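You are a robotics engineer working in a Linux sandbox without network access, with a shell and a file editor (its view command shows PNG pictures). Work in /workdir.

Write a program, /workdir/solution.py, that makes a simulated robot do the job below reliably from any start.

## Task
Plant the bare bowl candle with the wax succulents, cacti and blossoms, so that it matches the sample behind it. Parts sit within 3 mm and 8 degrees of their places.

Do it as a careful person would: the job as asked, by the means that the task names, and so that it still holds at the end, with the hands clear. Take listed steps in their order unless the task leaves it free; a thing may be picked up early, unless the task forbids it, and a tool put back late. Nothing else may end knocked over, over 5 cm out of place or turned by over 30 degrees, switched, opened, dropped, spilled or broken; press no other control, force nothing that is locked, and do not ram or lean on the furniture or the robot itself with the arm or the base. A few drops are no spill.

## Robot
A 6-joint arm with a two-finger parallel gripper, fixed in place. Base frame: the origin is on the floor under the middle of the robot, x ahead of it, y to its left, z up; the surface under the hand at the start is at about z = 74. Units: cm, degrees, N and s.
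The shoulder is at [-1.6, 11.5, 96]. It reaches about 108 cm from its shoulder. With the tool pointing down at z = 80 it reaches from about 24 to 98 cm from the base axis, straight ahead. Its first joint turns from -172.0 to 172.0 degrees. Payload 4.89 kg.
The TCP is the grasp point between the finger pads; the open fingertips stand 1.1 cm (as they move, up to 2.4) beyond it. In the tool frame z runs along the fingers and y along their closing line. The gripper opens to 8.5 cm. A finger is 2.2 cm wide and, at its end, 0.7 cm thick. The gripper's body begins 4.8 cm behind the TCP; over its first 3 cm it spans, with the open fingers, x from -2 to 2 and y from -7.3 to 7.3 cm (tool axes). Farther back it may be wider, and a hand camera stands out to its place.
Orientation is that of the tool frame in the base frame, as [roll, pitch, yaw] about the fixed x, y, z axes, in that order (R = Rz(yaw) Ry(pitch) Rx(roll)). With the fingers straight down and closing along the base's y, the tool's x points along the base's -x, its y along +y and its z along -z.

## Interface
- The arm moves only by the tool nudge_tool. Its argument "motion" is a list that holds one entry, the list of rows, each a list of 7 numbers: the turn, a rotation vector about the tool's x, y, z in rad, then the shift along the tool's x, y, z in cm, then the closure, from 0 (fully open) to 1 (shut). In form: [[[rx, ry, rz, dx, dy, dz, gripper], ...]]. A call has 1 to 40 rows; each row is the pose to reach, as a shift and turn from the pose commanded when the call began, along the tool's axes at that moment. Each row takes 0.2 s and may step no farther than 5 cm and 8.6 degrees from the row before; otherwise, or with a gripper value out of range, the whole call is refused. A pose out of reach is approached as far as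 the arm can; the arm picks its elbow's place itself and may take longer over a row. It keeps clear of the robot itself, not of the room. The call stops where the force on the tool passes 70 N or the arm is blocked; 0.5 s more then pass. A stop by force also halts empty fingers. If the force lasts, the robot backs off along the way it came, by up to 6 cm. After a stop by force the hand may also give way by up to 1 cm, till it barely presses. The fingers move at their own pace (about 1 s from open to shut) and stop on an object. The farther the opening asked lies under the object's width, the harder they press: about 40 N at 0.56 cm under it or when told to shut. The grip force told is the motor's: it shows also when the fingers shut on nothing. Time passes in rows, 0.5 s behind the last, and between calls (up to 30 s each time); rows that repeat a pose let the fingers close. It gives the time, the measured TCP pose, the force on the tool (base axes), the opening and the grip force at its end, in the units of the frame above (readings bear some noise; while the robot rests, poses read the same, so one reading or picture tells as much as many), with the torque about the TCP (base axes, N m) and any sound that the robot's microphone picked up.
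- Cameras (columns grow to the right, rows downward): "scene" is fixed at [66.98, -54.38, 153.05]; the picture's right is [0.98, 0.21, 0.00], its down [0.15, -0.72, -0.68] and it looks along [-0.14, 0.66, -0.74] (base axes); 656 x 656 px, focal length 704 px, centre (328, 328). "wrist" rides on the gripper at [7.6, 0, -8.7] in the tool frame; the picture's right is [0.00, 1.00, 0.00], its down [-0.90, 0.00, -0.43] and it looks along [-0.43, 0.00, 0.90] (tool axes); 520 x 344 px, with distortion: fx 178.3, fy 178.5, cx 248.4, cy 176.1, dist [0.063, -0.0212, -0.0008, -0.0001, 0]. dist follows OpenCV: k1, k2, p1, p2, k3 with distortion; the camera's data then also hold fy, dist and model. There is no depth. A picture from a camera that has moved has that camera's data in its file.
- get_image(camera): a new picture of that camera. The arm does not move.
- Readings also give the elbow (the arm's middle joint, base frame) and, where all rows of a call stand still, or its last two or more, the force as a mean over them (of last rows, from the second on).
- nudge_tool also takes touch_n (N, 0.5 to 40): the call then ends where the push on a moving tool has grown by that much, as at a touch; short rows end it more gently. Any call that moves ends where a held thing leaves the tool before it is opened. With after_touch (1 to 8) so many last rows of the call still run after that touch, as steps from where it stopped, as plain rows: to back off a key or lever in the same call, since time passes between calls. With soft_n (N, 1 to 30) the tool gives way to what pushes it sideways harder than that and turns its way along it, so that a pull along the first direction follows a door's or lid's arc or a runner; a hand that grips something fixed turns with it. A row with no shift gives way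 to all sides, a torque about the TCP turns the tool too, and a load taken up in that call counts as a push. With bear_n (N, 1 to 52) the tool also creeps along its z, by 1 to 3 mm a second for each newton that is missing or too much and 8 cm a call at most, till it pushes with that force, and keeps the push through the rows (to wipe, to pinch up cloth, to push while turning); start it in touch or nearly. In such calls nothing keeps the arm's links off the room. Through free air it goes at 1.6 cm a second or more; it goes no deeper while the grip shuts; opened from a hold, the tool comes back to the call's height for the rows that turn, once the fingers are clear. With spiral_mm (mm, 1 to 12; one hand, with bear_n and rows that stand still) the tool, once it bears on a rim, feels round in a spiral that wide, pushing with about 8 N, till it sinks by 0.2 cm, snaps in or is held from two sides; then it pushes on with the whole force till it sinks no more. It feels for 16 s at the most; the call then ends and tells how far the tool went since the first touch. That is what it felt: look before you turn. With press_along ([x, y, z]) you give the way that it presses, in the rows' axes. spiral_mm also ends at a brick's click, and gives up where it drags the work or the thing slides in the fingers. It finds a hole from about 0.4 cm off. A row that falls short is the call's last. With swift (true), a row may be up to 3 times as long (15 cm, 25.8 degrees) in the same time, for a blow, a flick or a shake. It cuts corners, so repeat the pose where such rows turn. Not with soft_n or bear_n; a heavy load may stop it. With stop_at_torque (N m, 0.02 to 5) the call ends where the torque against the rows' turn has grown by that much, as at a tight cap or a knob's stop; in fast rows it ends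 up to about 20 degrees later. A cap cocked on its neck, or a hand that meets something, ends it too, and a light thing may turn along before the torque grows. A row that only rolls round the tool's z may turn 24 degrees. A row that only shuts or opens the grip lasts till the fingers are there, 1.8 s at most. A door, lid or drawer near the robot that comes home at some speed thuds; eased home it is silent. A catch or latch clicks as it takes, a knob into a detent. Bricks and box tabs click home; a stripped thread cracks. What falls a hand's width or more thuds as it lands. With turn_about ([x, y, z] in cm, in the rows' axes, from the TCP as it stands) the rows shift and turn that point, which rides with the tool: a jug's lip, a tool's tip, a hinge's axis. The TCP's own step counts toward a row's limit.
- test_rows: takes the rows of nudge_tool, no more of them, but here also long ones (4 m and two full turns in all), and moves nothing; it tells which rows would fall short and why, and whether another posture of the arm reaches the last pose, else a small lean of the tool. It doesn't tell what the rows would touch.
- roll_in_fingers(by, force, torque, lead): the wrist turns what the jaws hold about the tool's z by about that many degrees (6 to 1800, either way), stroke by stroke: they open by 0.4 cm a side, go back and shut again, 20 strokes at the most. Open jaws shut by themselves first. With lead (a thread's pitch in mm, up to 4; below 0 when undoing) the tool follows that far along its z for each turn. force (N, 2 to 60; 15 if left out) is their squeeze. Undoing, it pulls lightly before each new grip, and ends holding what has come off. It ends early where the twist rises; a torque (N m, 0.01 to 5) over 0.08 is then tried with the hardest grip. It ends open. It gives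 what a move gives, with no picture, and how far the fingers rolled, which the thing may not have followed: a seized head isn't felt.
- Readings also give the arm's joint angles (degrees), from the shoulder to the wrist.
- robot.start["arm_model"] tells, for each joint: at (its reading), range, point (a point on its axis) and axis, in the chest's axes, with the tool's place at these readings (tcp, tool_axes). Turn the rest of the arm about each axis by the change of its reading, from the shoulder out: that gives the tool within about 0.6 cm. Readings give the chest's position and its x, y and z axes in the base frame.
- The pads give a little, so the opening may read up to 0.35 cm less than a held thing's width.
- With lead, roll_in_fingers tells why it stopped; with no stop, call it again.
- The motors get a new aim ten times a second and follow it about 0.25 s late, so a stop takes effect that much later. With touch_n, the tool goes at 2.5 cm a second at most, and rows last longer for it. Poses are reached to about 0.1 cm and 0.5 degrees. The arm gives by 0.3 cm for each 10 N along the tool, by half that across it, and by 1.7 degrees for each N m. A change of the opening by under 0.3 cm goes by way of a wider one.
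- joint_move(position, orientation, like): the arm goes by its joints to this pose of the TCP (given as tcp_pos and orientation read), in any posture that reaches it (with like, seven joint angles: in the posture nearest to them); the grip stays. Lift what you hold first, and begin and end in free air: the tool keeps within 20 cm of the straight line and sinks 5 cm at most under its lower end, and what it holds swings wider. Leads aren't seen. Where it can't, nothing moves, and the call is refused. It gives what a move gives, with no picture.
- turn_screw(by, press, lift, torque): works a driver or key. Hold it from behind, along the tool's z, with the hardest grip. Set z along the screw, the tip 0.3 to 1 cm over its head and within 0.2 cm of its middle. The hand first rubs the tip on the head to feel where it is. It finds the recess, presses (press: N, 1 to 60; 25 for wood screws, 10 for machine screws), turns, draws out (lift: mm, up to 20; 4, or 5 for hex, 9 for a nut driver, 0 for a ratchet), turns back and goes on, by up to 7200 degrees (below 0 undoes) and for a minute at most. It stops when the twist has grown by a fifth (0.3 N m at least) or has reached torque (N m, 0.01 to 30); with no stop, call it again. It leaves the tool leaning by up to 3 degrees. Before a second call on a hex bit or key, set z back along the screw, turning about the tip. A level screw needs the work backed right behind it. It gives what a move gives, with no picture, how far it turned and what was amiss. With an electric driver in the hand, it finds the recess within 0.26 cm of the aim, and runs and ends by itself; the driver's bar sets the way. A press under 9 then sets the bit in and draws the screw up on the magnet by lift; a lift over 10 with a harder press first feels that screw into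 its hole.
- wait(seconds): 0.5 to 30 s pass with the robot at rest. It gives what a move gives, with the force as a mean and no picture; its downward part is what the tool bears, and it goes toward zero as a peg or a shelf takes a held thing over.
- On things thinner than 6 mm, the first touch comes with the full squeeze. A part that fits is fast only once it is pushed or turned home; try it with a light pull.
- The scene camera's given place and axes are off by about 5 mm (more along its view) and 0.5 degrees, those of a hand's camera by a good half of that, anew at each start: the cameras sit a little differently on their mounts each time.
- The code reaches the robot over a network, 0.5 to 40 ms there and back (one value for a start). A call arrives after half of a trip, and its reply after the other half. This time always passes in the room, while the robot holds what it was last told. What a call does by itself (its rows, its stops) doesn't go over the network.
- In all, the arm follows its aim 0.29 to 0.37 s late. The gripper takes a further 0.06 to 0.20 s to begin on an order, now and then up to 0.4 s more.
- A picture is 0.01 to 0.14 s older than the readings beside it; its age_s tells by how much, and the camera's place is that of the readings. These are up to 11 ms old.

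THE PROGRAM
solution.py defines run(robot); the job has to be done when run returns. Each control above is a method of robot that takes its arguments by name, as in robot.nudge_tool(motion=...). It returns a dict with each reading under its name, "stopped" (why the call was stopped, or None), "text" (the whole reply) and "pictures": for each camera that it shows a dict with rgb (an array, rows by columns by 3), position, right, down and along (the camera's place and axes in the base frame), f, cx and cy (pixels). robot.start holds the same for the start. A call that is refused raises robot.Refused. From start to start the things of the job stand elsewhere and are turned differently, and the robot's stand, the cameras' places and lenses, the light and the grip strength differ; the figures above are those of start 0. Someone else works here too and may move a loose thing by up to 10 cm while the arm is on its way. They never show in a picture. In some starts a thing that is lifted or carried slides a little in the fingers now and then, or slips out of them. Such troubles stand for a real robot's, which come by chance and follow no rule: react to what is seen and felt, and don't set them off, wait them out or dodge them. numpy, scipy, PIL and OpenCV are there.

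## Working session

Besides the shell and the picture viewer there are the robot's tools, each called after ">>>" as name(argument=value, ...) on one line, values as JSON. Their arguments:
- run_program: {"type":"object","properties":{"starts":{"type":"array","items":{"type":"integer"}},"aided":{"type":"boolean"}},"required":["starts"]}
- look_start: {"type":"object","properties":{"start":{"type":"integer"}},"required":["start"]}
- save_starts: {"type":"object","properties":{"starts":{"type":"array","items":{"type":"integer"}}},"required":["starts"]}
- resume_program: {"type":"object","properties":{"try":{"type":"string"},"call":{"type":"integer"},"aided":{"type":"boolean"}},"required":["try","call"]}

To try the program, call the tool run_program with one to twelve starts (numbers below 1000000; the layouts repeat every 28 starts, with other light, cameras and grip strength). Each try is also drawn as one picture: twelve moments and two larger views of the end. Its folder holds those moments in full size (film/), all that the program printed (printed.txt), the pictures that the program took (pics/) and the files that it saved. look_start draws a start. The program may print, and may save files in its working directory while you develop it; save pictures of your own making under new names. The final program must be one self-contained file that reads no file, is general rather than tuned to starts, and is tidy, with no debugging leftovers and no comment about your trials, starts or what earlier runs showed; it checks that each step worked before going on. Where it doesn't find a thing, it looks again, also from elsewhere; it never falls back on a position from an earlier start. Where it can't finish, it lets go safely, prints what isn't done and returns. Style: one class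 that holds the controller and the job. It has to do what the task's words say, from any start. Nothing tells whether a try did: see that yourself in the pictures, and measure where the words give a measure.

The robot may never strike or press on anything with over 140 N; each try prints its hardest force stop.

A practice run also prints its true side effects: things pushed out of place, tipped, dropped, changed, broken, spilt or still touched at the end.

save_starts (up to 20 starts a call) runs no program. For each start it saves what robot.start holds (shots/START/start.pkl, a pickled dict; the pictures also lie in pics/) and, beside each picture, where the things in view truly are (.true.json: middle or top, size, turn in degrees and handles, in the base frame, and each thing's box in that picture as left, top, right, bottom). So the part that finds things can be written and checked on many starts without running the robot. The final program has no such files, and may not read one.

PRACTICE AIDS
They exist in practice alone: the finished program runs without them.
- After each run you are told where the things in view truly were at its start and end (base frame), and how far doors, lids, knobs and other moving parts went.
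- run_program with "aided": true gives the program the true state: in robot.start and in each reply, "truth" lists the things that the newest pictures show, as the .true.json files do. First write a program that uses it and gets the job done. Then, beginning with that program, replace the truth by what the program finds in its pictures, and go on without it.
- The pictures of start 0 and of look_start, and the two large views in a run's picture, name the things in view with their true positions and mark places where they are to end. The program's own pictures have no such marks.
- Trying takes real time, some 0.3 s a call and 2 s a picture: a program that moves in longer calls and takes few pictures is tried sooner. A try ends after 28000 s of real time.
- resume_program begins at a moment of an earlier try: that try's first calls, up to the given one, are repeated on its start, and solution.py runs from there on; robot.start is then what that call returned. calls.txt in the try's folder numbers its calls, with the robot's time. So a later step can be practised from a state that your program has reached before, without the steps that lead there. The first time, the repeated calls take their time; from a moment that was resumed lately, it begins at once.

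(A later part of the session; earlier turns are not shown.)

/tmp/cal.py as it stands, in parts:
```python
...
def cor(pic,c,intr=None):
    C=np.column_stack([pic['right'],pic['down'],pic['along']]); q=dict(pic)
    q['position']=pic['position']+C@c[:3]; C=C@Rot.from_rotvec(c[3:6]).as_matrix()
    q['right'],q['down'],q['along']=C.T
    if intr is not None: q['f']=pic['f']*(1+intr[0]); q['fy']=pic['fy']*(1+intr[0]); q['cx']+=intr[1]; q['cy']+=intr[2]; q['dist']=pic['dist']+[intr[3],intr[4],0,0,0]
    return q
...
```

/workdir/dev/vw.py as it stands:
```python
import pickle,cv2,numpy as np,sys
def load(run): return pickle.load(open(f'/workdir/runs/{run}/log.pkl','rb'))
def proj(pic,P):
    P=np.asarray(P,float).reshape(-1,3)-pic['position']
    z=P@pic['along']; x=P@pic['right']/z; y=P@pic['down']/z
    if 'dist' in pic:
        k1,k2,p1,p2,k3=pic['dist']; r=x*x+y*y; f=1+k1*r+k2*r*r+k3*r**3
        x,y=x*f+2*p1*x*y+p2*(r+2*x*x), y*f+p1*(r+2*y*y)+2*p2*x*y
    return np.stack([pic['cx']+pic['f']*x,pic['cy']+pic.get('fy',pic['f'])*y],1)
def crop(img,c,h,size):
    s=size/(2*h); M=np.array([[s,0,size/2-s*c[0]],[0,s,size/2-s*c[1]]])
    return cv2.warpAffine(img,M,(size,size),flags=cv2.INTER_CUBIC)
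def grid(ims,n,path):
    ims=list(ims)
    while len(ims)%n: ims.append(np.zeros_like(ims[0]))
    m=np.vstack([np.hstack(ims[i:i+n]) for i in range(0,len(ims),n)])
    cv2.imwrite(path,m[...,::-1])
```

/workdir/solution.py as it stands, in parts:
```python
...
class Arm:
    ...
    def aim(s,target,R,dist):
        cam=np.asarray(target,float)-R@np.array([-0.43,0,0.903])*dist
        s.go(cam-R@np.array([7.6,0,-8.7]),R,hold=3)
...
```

View /tmp/b.png

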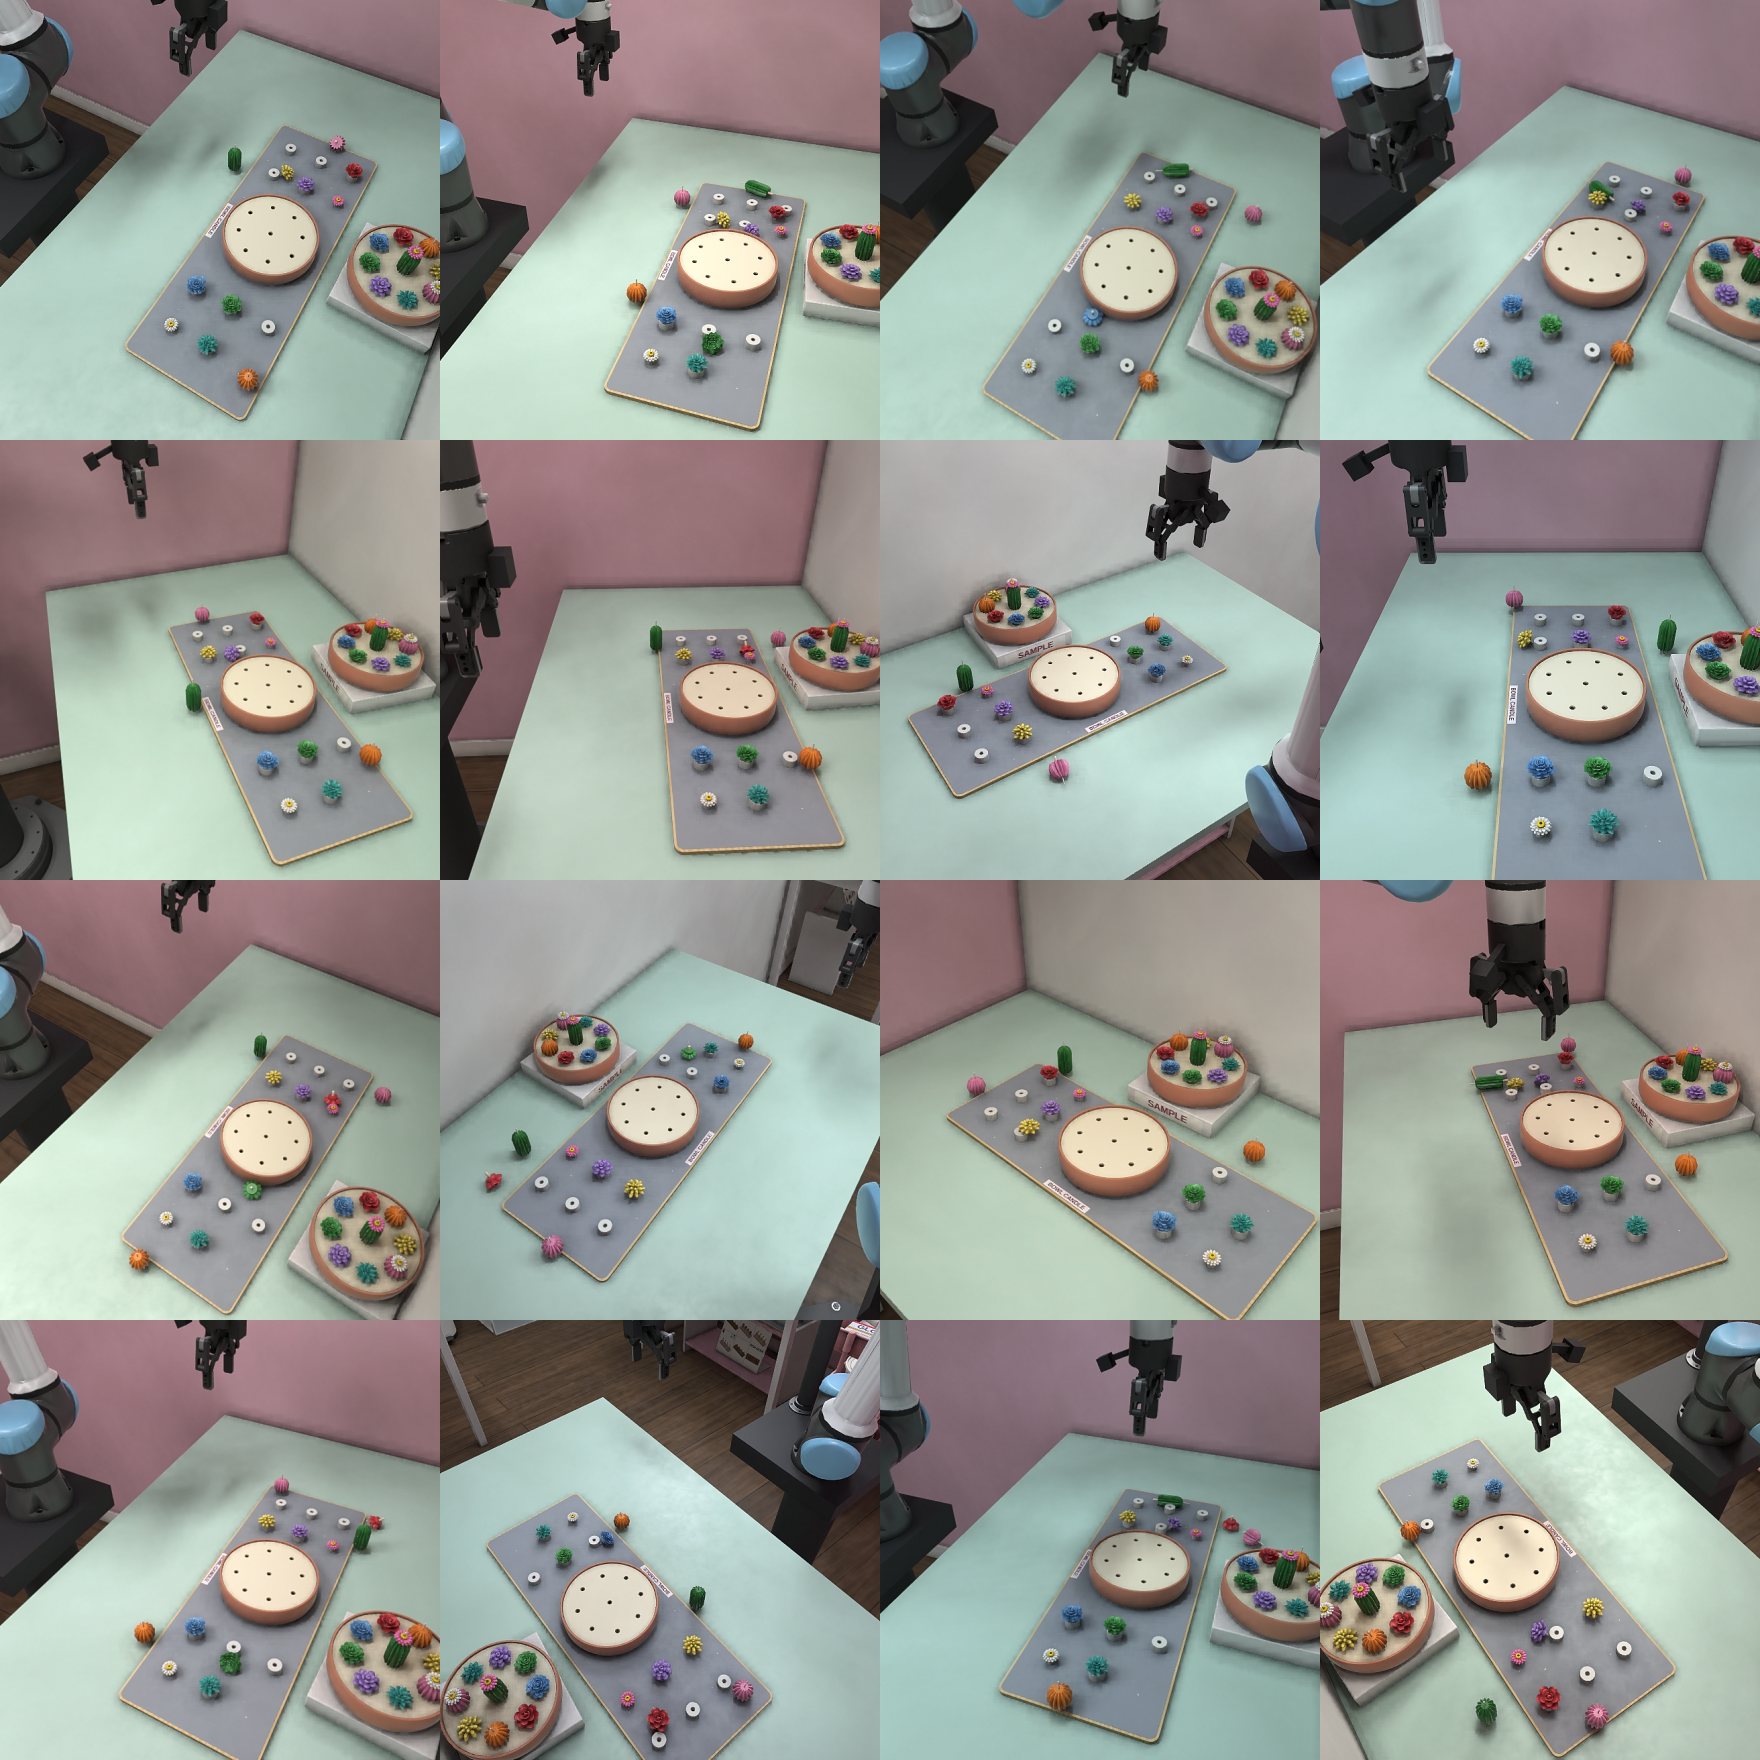

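```bash
cd /workdir; cat > /tmp/a.py <<'E'
import sys; sys.path.insert(0,'/workdir/dev'); sys.path.insert(0,'/tmp')
from vw import *
from cal import *
# holder geometry from the calibration run of start 0
c=np.array([-0.1858,0.0866,-0.1912,-0.002,0.0078,-0.0002])
L=load('007_start0')+load('004_start0')
def tri(P0,sel,dark=True):
    A=[];b=[]
    for l in sel:
        q=cor(l['pic'],c); px=proj(q,P0)[0]
        d=np.linalg.norm(P0-q['position'])
        if not(10<px[0]<510 and 10<px[1]<200) or d>30 or (P0-q['position'])[2]/d>-0.7: continue
        g=q['rgb'].astype(np.float32).mean(2); r=int(178*0.55/d)
        for it in range(3):
            x,y=int(round(px[0])),int(round(px[1])); w=g[y-r:y+r+1,x-r:x+r+1]; k=np.clip(np.percentile(w,70)-w-0.3*(w.max()-w.min()),0,None)
            yy,xx=np.mgrid[-r:r+1,-r:r+1]; px=np.array([x+(k*xx).sum()/k.sum(),y+(k*yy).sum()/k.sum()])
        if np.isfinite(px).all(): A.append((q,px))
    s=least_squares(lambda P:np.concatenate([proj(q,P)[0]-px for q,px in A]),P0,loss='cauchy',f_scale=0.3)
    print(len(A),s.x.round(2),np.median(np.abs(s.fun)).round(2))
for P in ([55.3,-13,76.6],[71.3,-13,76.6],[55.3,30,76.6],[63.3,30,76.6],[71.3,30,76.6]): tri(np.array(P),L)
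ims=[]
l=[l for l in L if l['tag']=='side teal'][0]; q=cor(l['pic'],c)
for l,P in ((l,[63.27,-22.05,0]),([l for l in L if l['tag']=='side blossom'][0],[55.27,-22.05,0])):
    q=cor(l['pic'],c); cc=proj(q,[P[0],P[1],76.7])[0]; im=crop(q['rgb'],cc,35,600)
    right=q['right']
    for z in np.arange(75,79.1,0.5):
        for r in np.arange(-2,2.1,0.5):
            cv2.circle(im,tuple(((proj(q,np.array([P[0],P[1],z])+r*right)[0]-cc)*600/70+300).astype(int).tolist()),2,(255,0,0) if z%1==0 and r%1==0 else (255,255,0),-1)
    ims.append(im[::-1,::-1])
grid(ims,2,'/tmp/b.png')
E
python3 /tmp/a.py 2>&1 | grep -v Warn
```

```text
12 [ 55.32 -13.12  76.44] 0.22
3 [ 71.43 -13.27  76.23] 0.09
2 [55.26 29.9  76.46] 0.05
5 [63.25 29.86 76.45] 0.13
5 [71.28 29.87 76.41] 0.12
```

View /tmp/b.png

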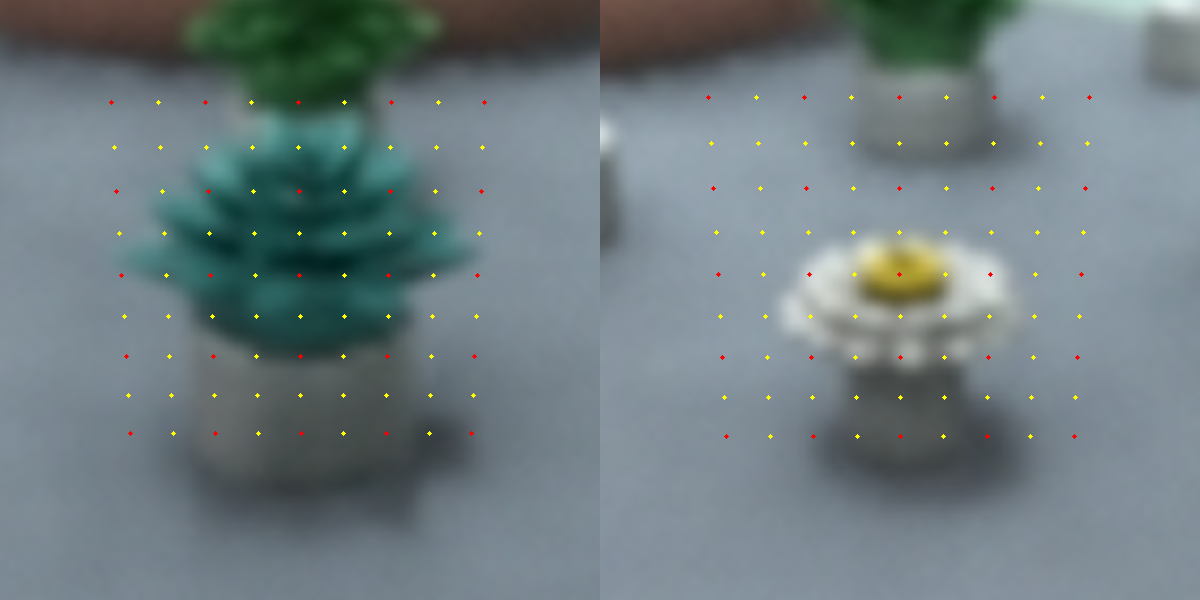

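```bash
cd /workdir
mkdir -p src; cat > src/10_head.py <<'E'
"""Plant the bare bowl candle so that it matches the sample behind it.

The hand camera is calibrated on the holes of the bowl.  Parts are found by colour and their
poses fitted to their outlines.  Parts that do not stand upright are turned over in steps and
stood in a holder.  Then succulents, cacti and blossoms are planted and checked in turn.
Lengths are in cm, angles in degrees.
"""
from types import SimpleNamespace as Record

import cv2
import numpy as np
from scipy.optimize import least_squares, linear_sum_assignment
from scipy.spatial.transform import Rotation

UP = np.array([0.0, 0.0, 1.0])

# The arm's links and the hand camera (tool axes).
UPPER_ARM, FOREARM, SIDE_OFFSET, WRIST_OFFSET, TOOL_LENGTH = 42.5, 39.2, 13.4, 10.0, 24.2
FULL_OPENING = 8.5
CAMERA_PLACE = np.array([7.6, 0.0, -8.7])
CAMERA_AXIS = np.array([-0.43, 0.0, 0.903])

# The kit, from the middle of the wax: x toward the sample, y to the left, z up.
RING_RADIUS, BOWL_RADIUS, BOWL_TOP = 6.6, 10.0, 0.5
BOARD_X, BOARD_Y, BOARD_TOP, TABLE_TOP = (-13.5, 12.5), (-34.0, 34.0), -4.3, -5.2
HOLDERS = [(-7.5, -17), (0.5, -17), (8.5, -17), (0.5, -26),
           (-7.5, 17), (0.5, 17), (-7.5, 26), (0.5, 26), (8.5, 26)]
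HOLDER_RADIUS, HOLDER_TOP = 1.2, -2.7
POSTS = [(-7.5, -26), (8.5, 17)]
POST_RADIUS, POST_TOP = 0.65, -2.9
SAMPLE_WAX, SAMPLE_TOP, PLINTH_HALF, PLINTH_TOP = 3.0, 10.3, 10.5, -1.3
E
cat > src/30_arm.py <<'E'


class Halt(Exception):
    """A step could not be done; the text says why."""


class Planter:
    """Controller and job."""

    def __init__(self, robot):
        self.robot = robot
        self.base = np.array(robot.start["arm_model"]["point"][0]) + robot.start["chest position"]
        self.read(robot.start)
        self.aim, self.aim_turn = self.tcp.copy(), self.turn.copy()
        self.opening = FULL_OPENING
        self.camera_fix = np.zeros(6)
        self.origin, self.axes = None, np.eye(3)
        self.sample = None
        self.held = None
        self.parts = []

    # ------------------------------------------------------------------ geometry

    @staticmethod
    def unit(v):
        return v / np.maximum(np.linalg.norm(v, axis=-1, keepdims=True), 1e-9)

    @staticmethod
    def wrap(angle):
        return (angle + 180.0) % 360.0 - 180.0

    @staticmethod
    def bearing(v):
        return float(np.degrees(np.arctan2(v[1], v[0])))

    @staticmethod
    def direction(heading, tilt=90.0):
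        """Unit vector that is tilted from the vertical toward a heading."""
        h, t = np.broadcast_arrays(np.radians(heading), np.radians(tilt))
        return np.stack([np.cos(h) * np.sin(t), np.sin(h) * np.sin(t), np.cos(t)], -1)

    @staticmethod
    def tilt_of(axis):
        return float(np.degrees(np.arccos(np.clip(axis[2], -1, 1))))

    @staticmethod
    def frame(heading, lean):
        """Tool axes: the camera's side faces the heading and the hand leans toward it."""
        ch, sh = np.cos(np.radians(heading)), np.sin(np.radians(heading))
        cl, sl = np.cos(np.radians(lean)), np.sin(np.radians(lean))
        return np.array([[ch * cl, sh, -ch * sl], [sh * cl, -ch, -sh * sl], [-sl, 0.0, -cl]])

    def attitude(self, turn):
        """Heading and lean of tool axes."""
        return self.bearing(turn[:, 1]) + 90.0, float(np.degrees(np.arctan2(-turn[2, 0], -turn[2, 2])))

    def to_world(self, kit_point):
        return self.origin + np.asarray(kit_point, float) @ self.axes.T

    def to_kit(self, point):
        return (np.asarray(point, float) - self.origin) @ self.axes

    def homeward(self, point):
        """The heading that puts the last joint in the middle of its range."""
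        d = np.asarray(point)[:2] - self.base[:2]
        return self.bearing(-d) - np.degrees(np.arcsin(SIDE_OFFSET / max(np.hypot(*d), 15.0)))

    # ------------------------------------------------------------------ arm

    def posture(self, tcp, turn, spare=0.6):
        """The last joint's angle and the centres of the wrist's links; None if out of reach."""
        wrist = tcp - TOOL_LENGTH * turn[:, 2]
        d = wrist - self.base
        reach = np.hypot(d[0], d[1])
        if reach < 24.0:
            return None
        swing = np.arctan2(d[1], d[0]) - np.arcsin(SIDE_OFFSET / reach)
        side = np.array([-np.sin(swing), np.cos(swing), 0.0])
        link = np.cross(turn[:, 2], side)
        if np.linalg.norm(link) < 0.25:
            return None
        link = self.unit(link)
        middle = wrist - WRIST_OFFSET * link
        inner = middle - SIDE_OFFSET * side
        span = np.linalg.norm(inner - self.base)
        roll = np.degrees(np.arctan2(-link @ turn[:, 1], -link @ turn[:, 0]))
        if not 24.0 < span < UPPER_ARM + FOREARM - spare or abs(roll) > 170.0:
            return None
        along = (inner - self.base) / span
        part = (UPPER_ARM ** 2 - FOREARM ** 2 + span ** 2) / (2 * span)
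        elbow = self.base + part * along + np.sqrt(UPPER_ARM ** 2 - part ** 2) * np.cross(along, side)
        forearm = inner + np.outer([0.0, 0.25, 0.5], elbow - inner)
        return Record(roll=roll, links=np.vstack([wrist, middle, forearm]))

    def read(self, reply):
        self.reply = reply
        self.tcp = np.array(reply["tcp_pos"], float)
        self.turn = Rotation.from_euler("xyz", reply["orientation"], degrees=True).as_matrix()
        self.width = reply["grip_width"]
        self.force = np.array(reply.get("mean force", reply["contact_force"]), float)

    def leg(self, start, goal, step):
        """Poses along a straight line; the hand turns the way that the last joint allows."""
        (p0, turn0), (p1, turn1) = start, goal
        (h0, l0), (h1, l1) = self.attitude(turn0), self.attitude(turn1)
        home0, home1 = self.homeward(p0), self.homeward(p1)
        ends = [self.posture(p, turn, spare=0.0) for p, turn in (start, goal)]
        rolls = [e.roll if e else self.wrap(home - h) for e, home, h in zip(ends, (home0, home1), (h0, h1))]
        rough = self.wrap(home1 - home0) - (rolls[1] - rolls[0])
        swing = rough + self.wrap(h1 - h0 - rough)
        count = int(np.ceil(max(np.linalg.norm(p1 - p0) / step, np.hypot(swing, l1 - l0) / 7.9, 1)))
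        return [(p0 + s * (p1 - p0), self.frame(h0 + s * swing, l0 + s * (l1 - l0)))
                for s in np.arange(1, count + 1) / count]

    def follow(self, poses, **options):
        """Run through the poses; False if the arm was stopped or fell short."""
        closure = float(np.clip(1 - self.opening / FULL_OPENING, 0, 1))
        for first in range(0, len(poses), 40):
            batch = poses[first:first + 40]
            rows = [[*map(float, Rotation.from_matrix(self.aim_turn.T @ turn).as_rotvec()),
                     *map(float, self.aim_turn.T @ (p - self.aim)), closure] for p, turn in batch]
            self.read(self.robot.nudge_tool(motion=[rows], **options))
            self.aim, self.aim_turn = batch[-1]
            twist = Rotation.from_matrix(self.aim_turn.T @ self.turn).magnitude()
            if self.reply["stopped"] or "bear_n" in options or twist > 0.04 \
                    or np.linalg.norm(self.tcp - self.aim) > 0.9:
                self.aim, self.aim_turn = self.tcp.copy(), self.turn.copy()
                return False
        return True

    def move(self, tcp, turn=None, step=4.7, rest=0, **options):
        goal = (np.asarray(tcp, float), self.aim_turn if turn is None else turn)
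        poses = self.leg((self.aim, self.aim_turn), goal, step)
        return self.follow(poses + poses[-1:] * rest, **options)

    def settle(self, tcp, within=0.07, tries=3):
        """Take out what the arm's play leaves between the tool and its goal."""
        for _ in range(tries):
            error = tcp - self.tcp
            if np.hypot(*error[:2]) < within and abs(error[2]) < 2 * within:
                return
            self.move(self.aim + 0.8 * error, rest=1)

    def set_opening(self, opening, rest=0):
        self.opening = min(opening, FULL_OPENING)
        self.follow([(self.aim, self.aim_turn)] * (1 + rest))
E
cat > src/40_camera.py <<'E'

    # ------------------------------------------------------------------ cameras

    def make_view(self, picture, on_hand):
        view = Record(rgb=np.ascontiguousarray(picture["rgb"]), on_hand=on_hand,
                      told_place=np.array(picture["position"], float),
                      told_axes=np.column_stack([picture[k] for k in ("right", "down", "along")]),
                      focal=np.array([picture["f"], picture.get("fy", picture["f"])], float),
                      centre=np.array([picture["cx"], picture["cy"]], float),
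                      dist=np.array(picture.get("dist", np.zeros(5)), float),
                      tcp=self.tcp.copy(), turn=self.turn.copy(), width=self.width, labels=None)
        return self.fix_view(view, self.camera_fix if on_hand else np.zeros(6))

    @staticmethod
    def fix_view(view, fix):
        view.place = view.told_place + view.told_axes @ fix[:3]
        view.axes = view.told_axes @ Rotation.from_rotvec(fix[3:]).as_matrix()
        return view

    def look(self, camera="wrist"):
        return self.make_view(self.robot.get_image(camera=camera)["pictures"][camera], camera == "wrist")

    @staticmethod
    def project(view, points):
        q = (np.asarray(points, float) - view.place) @ view.axes
        xy = np.clip(q[..., :2] / np.maximum(q[..., 2:], 0.5), -2.0, 2.0)
        x, y, r2 = xy[..., 0], xy[..., 1], (xy ** 2).sum(-1)
        k1, k2, p1, p2, k3 = view.dist
        r2 = np.minimum(r2, 3.2)
        gain = 1 + r2 * (k1 + r2 * (k2 + r2 * k3))
        return view.centre + view.focal * np.stack([x * gain + 2 * p1 * x * y + p2 * (r2 + 2 * x * x),
                                                    y * gain + 2 * p2 * x * y + p1 * (r2 + 2 * y * y)], -1)

    def rays(self, view, pixels):
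        matrix = np.array([[view.focal[0], 0, view.centre[0]], [0, view.focal[1], view.centre[1]], [0, 0, 1]])
        xy = cv2.undistortPoints(np.asarray(pixels, float).reshape(-1, 1, 2), matrix, view.dist)[:, 0]
        return self.unit(np.c_[xy, np.ones(len(xy))] @ view.axes.T)

    def on_level(self, view, pixels, z):
        rays = self.rays(view, pixels)
        return view.place + rays * ((z - view.place[2]) / np.minimum(rays[:, 2:], -0.05))

    @staticmethod
    def sample_image(image, pixels):
        """Values of an image at pixel positions; zero outside it."""
        flat = np.asarray(pixels, np.float32).reshape(-1, 2)
        padded = np.vstack([flat, np.zeros((-len(flat) % 256, 2), np.float32)]).reshape(-1, 256, 2)
        values = cv2.remap(image, padded, None, cv2.INTER_LINEAR).reshape((-1,) + image.shape[2:])
        return values[:len(flat)].reshape(np.shape(pixels)[:-1] + image.shape[2:])

    def aim_camera(self, target, heading, lean, distance):
        turn = self.frame(heading, lean)
        return target - turn @ (CAMERA_AXIS * distance + CAMERA_PLACE), turn

    # ------------------------------------------------------------------ the bowl

    @staticmethod
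    def dark_spots(view):
        """Centres of small dark spots on a bright, even ground."""
        grey = cv2.GaussianBlur(view.rgb.astype(np.float32).mean(2), (0, 0), 0.6)
        ground = cv2.morphologyEx(grey, cv2.MORPH_CLOSE, cv2.getStructuringElement(cv2.MORPH_ELLIPSE, (15, 15)))
        depth = np.clip(1 - grey / np.maximum(ground, 1.0) - 0.18, 0, None)
        count, labels, stats, _ = cv2.connectedComponentsWithStats((depth > 0).astype(np.uint8))
        spots = []
        for i in range(1, count):
            x, y, w, h, area = stats[i]
            if area < 3 or max(w, h) > 16 or max(w, h) > 2.4 * min(w, h) or min(x, y) < 3:
                continue
            around = grey[y - 3:y + h + 3, x - 3:x + w + 3]
            border = np.r_[around[0], around[-1], around[:, 0], around[:, -1]]
            weight = depth[y:y + h, x:x + w] * (labels[y:y + h, x:x + w] == i)
            if around.shape == (h + 6, w + 6) and border.min() > max(0.72 * border.max(), 60) and weight.max() > 0.08:
                spots.append([x + weight.sum(0) @ np.arange(w) / weight.sum(),
                              y + weight.sum(1) @ np.arange(h) / weight.sum()])
        return np.array(spots).reshape(-1, 2)

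    def hole_pattern(self, middle, heading):
        """The eight holes of the ring, then the middle one."""
        return np.vstack([middle + RING_RADIUS * self.direction(heading + 22.5 + 45 * np.arange(8)), middle])

    def match_holes(self, view, z):
        """The bowl's middle and heading if the view shows its pattern of holes, else None."""
        spots = self.dark_spots(view)
        if len(spots) < 6:
            return None
        points = self.on_level(view, spots, z)
        best = None
        for middle in points:
            offsets = points - middle
            radii = np.linalg.norm(offsets, axis=1)
            for i in np.flatnonzero(np.abs(radii / RING_RADIUS - 1) < 0.2):
                heading = self.bearing(offsets[i]) - 22.5
                holes = self.hole_pattern(np.zeros(3), heading) * radii[i] / RING_RADIUS
                gaps = np.linalg.norm(holes[:, None] - offsets[None], axis=2).min(1)
                score = np.clip(1 - (gaps / 0.7) ** 2, 0, None).sum()
                if score > 5.2 and (best is None or score > best.score):
                    best = Record(score=score, middle=middle, heading=heading)
        return best

    def find_bowl(self):
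        """Find the bowl roughly: in the fixed camera, else with the hand's from several places."""
        level = 79.0
        found = self.match_holes(self.make_view(self.robot.start["pictures"]["scene"], False), level)
        for swing in (0, 35, -35, 70, -70):
            if found:
                break
            place = self.base + 52 * self.direction(swing) + 13 * UP
            self.move(place, self.frame(self.homeward(place), 0), rest=2)
            found = self.match_holes(self.look(), level) or self.match_holes(self.look("scene"), level)
        if not found:
            raise Halt("the bare bowl was not found")
        return found.middle

    def calibrate(self, middle):
        """Look at the holes from several sides; fit the bowl's place and the camera's mount."""
        home = self.homeward(middle)
        views, heading = [], None
        for swing, lean, distance in ((0, 0, 30), (-75, 0, 22), (-20, -22, 24), (70, 0, 22), (15, 24, 25)):
            tcp, turn = self.aim_camera(middle, home + swing, lean, distance)
            if self.posture(tcp, turn) is None or not self.move(tcp, turn, rest=3):
                continue
            view = self.look()
            found = self.match_holes(view, middle[2])
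            if found:
                heading = found.heading if heading is None else heading
                middle = found.middle
                spots = self.dark_spots(view)
                holes = self.project(view, self.hole_pattern(middle, heading))
                gaps = np.linalg.norm(holes[:, None] - spots[None], axis=2)
                seen = np.flatnonzero(gaps.min(1) < 12)
                views.append((view, seen, spots[gaps.argmin(1)[seen]]))
        if len(views) < 3:
            raise Halt("the holes of the bowl were not seen from enough sides")

        def misses(x):
            holes = self.hole_pattern(x[:3], x[3])
            parts = [(self.project(self.fix_view(view, x[4:]), holes[seen]) - spots).ravel()
                     for view, seen, spots in views]
            return np.concatenate(parts + [0.1 * x[4:] / [0.3, 0.3, 0.3, 0.006, 0.006, 0.006]])

        fit = least_squares(misses, np.r_[middle, heading, np.zeros(6)], loss="soft_l1", f_scale=0.3)
        if np.median(np.abs(fit.fun)) > 0.5:
            raise Halt("the hand camera could not be calibrated")
        self.camera_fix = fit.x[4:]
        self.origin = fit.x[:3] - 0.03 * UP
        views = [self.fix_view(view, self.camera_fix) for view, _, _ in views]
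        self.orient_board(views, fit.x[3])
        return views

    def orient_board(self, views, heading):
        """Of the headings that the holes allow, take the one that fits the board's long side."""
        along = np.r_[np.linspace(-32, -13, 14), np.linspace(13, 32, 14)]
        inside = np.array([(x, y, BOARD_TOP) for x in (-11.5, -4, 4, 10.5) for y in along])
        outside = np.array([(x, y, TABLE_TOP) for x in (-20, -16, 16) for y in along])
        best = None
        for candidate in heading + 45 * np.arange(8):
            if abs(self.wrap(candidate - self.bearing(self.origin - self.base))) > 90:
                continue
            self.axes = Rotation.from_euler("z", candidate, degrees=True).as_matrix()
            green = []
            for points in (inside, outside):
                rgb = np.vstack([self.sample_image(v.rgb, self.project(v, self.to_world(points))) for v in views])
                rgb = rgb[rgb.max(1) > 60].astype(float)
                green.append(np.mean(np.clip((2 * rgb[:, 1] - rgb[:, 0] - rgb[:, 2]) / rgb.sum(1), -0.1, 0.15)))
            if best is None or green[1] - green[0] > best[0]:
                best = green[1] - green[0], self.axes
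        self.axes = best[1]
E
cat > dev/collect.py <<'E'


class Dev(Planter):
    log = []
    tag = ''
    truth = {}
    def look(self, camera="wrist"):
        r = self.robot.get_image(camera=camera)
        v = self.make_view(r["pictures"][camera], camera == "wrist")
        for t in r.get('truth', []): self.truth[t['name']] = t
        v.tag = self.tag; self.log.append(v)
        return v
    def shot(self, cam, heading, lean):
        turn = self.frame(heading, lean); home = self.unit((self.base - cam) * [1, 1, 0])
        for k in range(0, 30, 2):
            tcp = cam + k * home - turn @ CAMERA_PLACE
            if self.sample is not None and np.hypot(*(tcp - self.sample)[:2]) < 18 and tcp[2] < 93: tcp[2] = 93
            if self.posture(tcp, turn, 1.0) and self.to_kit(tcp)[0] < 28: break
        if tcp[2] > self.aim[2] + 0.5: self.move([*self.aim[:2], tcp[2]])
        if tcp[2] < self.aim[2] - 0.5: self.move([*tcp[:2], self.aim[2]], turn)
        ok = self.move(tcp, turn, rest=2)
        if not ok: print('short', self.tag, tcp, self.reply['text'][-200:])
        return self.look()

def run(robot):
    import pickle, time
    t0 = time.time()
    s = Dev(robot)
    s.tag = 'cal'
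    s.calibrate(s.find_bowl())
    s.tag = 'sample'
    h = s.bearing(-s.axes[:, 0])
    for y in (-10, 12):
        s.shot(s.to_world([13, y, 27]), h, 10)
    s.sample = np.array(s.truth['sample bowl candle']['centre'])
    s.tag = 'survey'
    for x, y in [(3, 12), (3, 32), (-15, 32), (-15, 12), (-15, -12), (-15, -32), (3, -32), (3, -12)]:
        s.shot(s.to_world([x, y, 22]), h, 0)
    names = [n for n, t in s.truth.items() if 'wax' in n and (abs(t['yaw'] - h - 90 + 360) % 360 > 3 and abs(t['yaw'] - h - 90 + 360) % 360 < 357 or t['tilt'] > 0)]
    names.sort(key=lambda n: s.to_kit(s.truth[n]['centre'])[1])
    for n in names:
        s.tag = n; c = np.array(s.truth[n]['centre']); c[2] = 95.5
        hh = s.bearing(s.base - c); u = -s.direction(hh); t = np.cross(UP, u)
        for a, b in [(2, -11), (-12, 0), (2, 11)]:
            s.move([*s.aim[:2], 93]) if a == 2 and b < 0 and s.to_kit(c)[0] > 8 else None
            s.shot(c + a * u + b * t, hh, 0)
    s.tag = 'scene'; s.look('scene')
    pickle.dump(dict(views=[vars(v) for v in s.log], truth=s.truth, origin=s.origin, axes=s.axes, fix=s.camera_fix), open('log.pkl', 'wb'))
    print(s.origin.round(2), round(h, 2), s.camera_fix.round(3), round(time.time() - t0))
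E
cat > build.sh <<'E'
#!/bin/bash
cd /workdir
if [ -n "$1" ]; then cat $(ls src/*.py | grep -v 99_) dev/$1.py > solution.py; else cat src/*.py > solution.py; fi
cat $(ls src/*.py | grep -v 99_) > dev/core.py
python3 -c "import ast;ast.parse(open('solution.py').read())"
E
chmod +x build.sh; ./build.sh collect
cat > /tmp/a.py <<'E'
import sys,pickle; sys.path.insert(0,'/workdir/dev')
from core import *
class R: pass
for k in range(28):
    r=R(); r.start=pickle.load(open(f'/workdir/shots/{k}/start.pkl','rb')); s=Planter(r)
    f=s.match_holes(s.make_view(r.start['pictures']['scene'],False),79)
    po=s.posture(s.tcp,s.turn)
    print(k,f and (f.middle.round(1),round(f.score,1)), round(po.roll,1), r.start['joint angles'][6], round(s.wrap(s.homeward(s.tcp)-s.attitude(s.turn)[0]),1),end=' | ')
E
python3 /tmp/a.py
```

```text
0 (array([62.3,  3.5, 79. ]), np.float64(9.0)) -33.5 33.5 33.5 | 1 (array([62.5,  5.4, 79. ]), np.float64(9.0)) 13.9 -13.9 -13.9 | 2 (array([63.1, 40.8, 79. ]), np.float64(8.9)) 21.3 -21.3 -21.3 | 3 (array([62.6, 32.4, 79. ]), np.float64(9.0)) -51.2 51.2 51.2 | 4 (array([63.2, -5.4, 79. ]), np.float64(9.0)) 9.5 -9.5 -9.5 | 5 (array([68.4, 14. , 79. ]), np.float64(9.0)) 53.7 -53.7 -53.7 | 6 (array([63. ,  4.2, 79. ]), np.float64(9.0)) 32.8 -32.9 -32.8 | 7 (array([63.6,  5.2, 79. ]), np.float64(9.0)) -19.0 19.0 19.0 | 8 (array([63.3,  4.3, 79. ]), np.float64(9.0)) 34.2 -34.2 -34.2 | 9 (array([62.9,  5.6, 79. ]), np.float64(8.9)) 7.6 -7.6 -7.6 | 10 (array([63.6,  3.5, 79. ]), np.float64(9.0)) -14.9 14.9 14.9 | 11 (array([66.9,  3.3, 79. ]), np.float64(9.0)) 24.5 -24.5 -24.5 | 12 (array([62.6,  9.6, 79. ]), np.float64(9.0)) -15.5 15.5 15.5 | 13 (array([63.5,  8.9, 79. ]), np.float64(9.0)) -41.7 41.6 41.6 | 14 (array([ 67.6, -11.3,  79. ]), np.float64(9.0))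 -3.9 4.0 3.9 | 15 (array([62.7, -0.8, 79. ]), np.float64(9.0)) 48.7 -48.7 -48.8 | 16 (array([ 73. , -25.6,  79. ]), np.float64(9.0)) 3.9 -3.8 -3.9 | 17 (array([72.4, -5.9, 79. ]), np.float64(9.0)) 65.4 -65.4 -65.4 | 18 (array([69. , 13.6, 79. ]), np.float64(9.0)) 17.9 -17.9 -17.9 | 19 (array([67.4, -3.9, 79. ]), np.float64(9.0)) 29.5 -29.5 -29.5 | 20 (array([67.6, 15.6, 79. ]), np.float64(9.0)) -30.2 30.1 30.2 | 21 (array([68.4, -0.7, 79. ]), np.float64(9.0)) 58.8 -58.8 -58.8 | 22 (array([73.9, -5.3, 79. ]), np.float64(9.0)) -24.1 24.1 24.1 | 23 (array([ 63.1, -39.4,  79. ]), np.float64(8.9)) 56.1 -56.1 -56.1 | 24 (array([62.5,  5.6, 79. ]), np.float64(9.0)) -19.8 19.8 19.8 | 25 (array([73.3, -1.1, 79. ]), np.float64(9.0)) 60.9 -60.9 -60.9 | 26 (array([62.1,  8.7, 79. ]), np.float64(9.0)) -7.4 7.4 7.4 | 27 (array([62.4,  3.1, 79. ]), np.float64(9.0)) 14.4 -14.3 -14.4 | 
```

```bash
cd /workdir; sed -i 's/roll = np.degrees(np.arctan2(-link @ turn\[:, 1\]/roll = np.degrees(np.arctan2(link @ turn[:, 1]/' src/30_arm.py; ./build.sh collect
```

```text
(no output)
```

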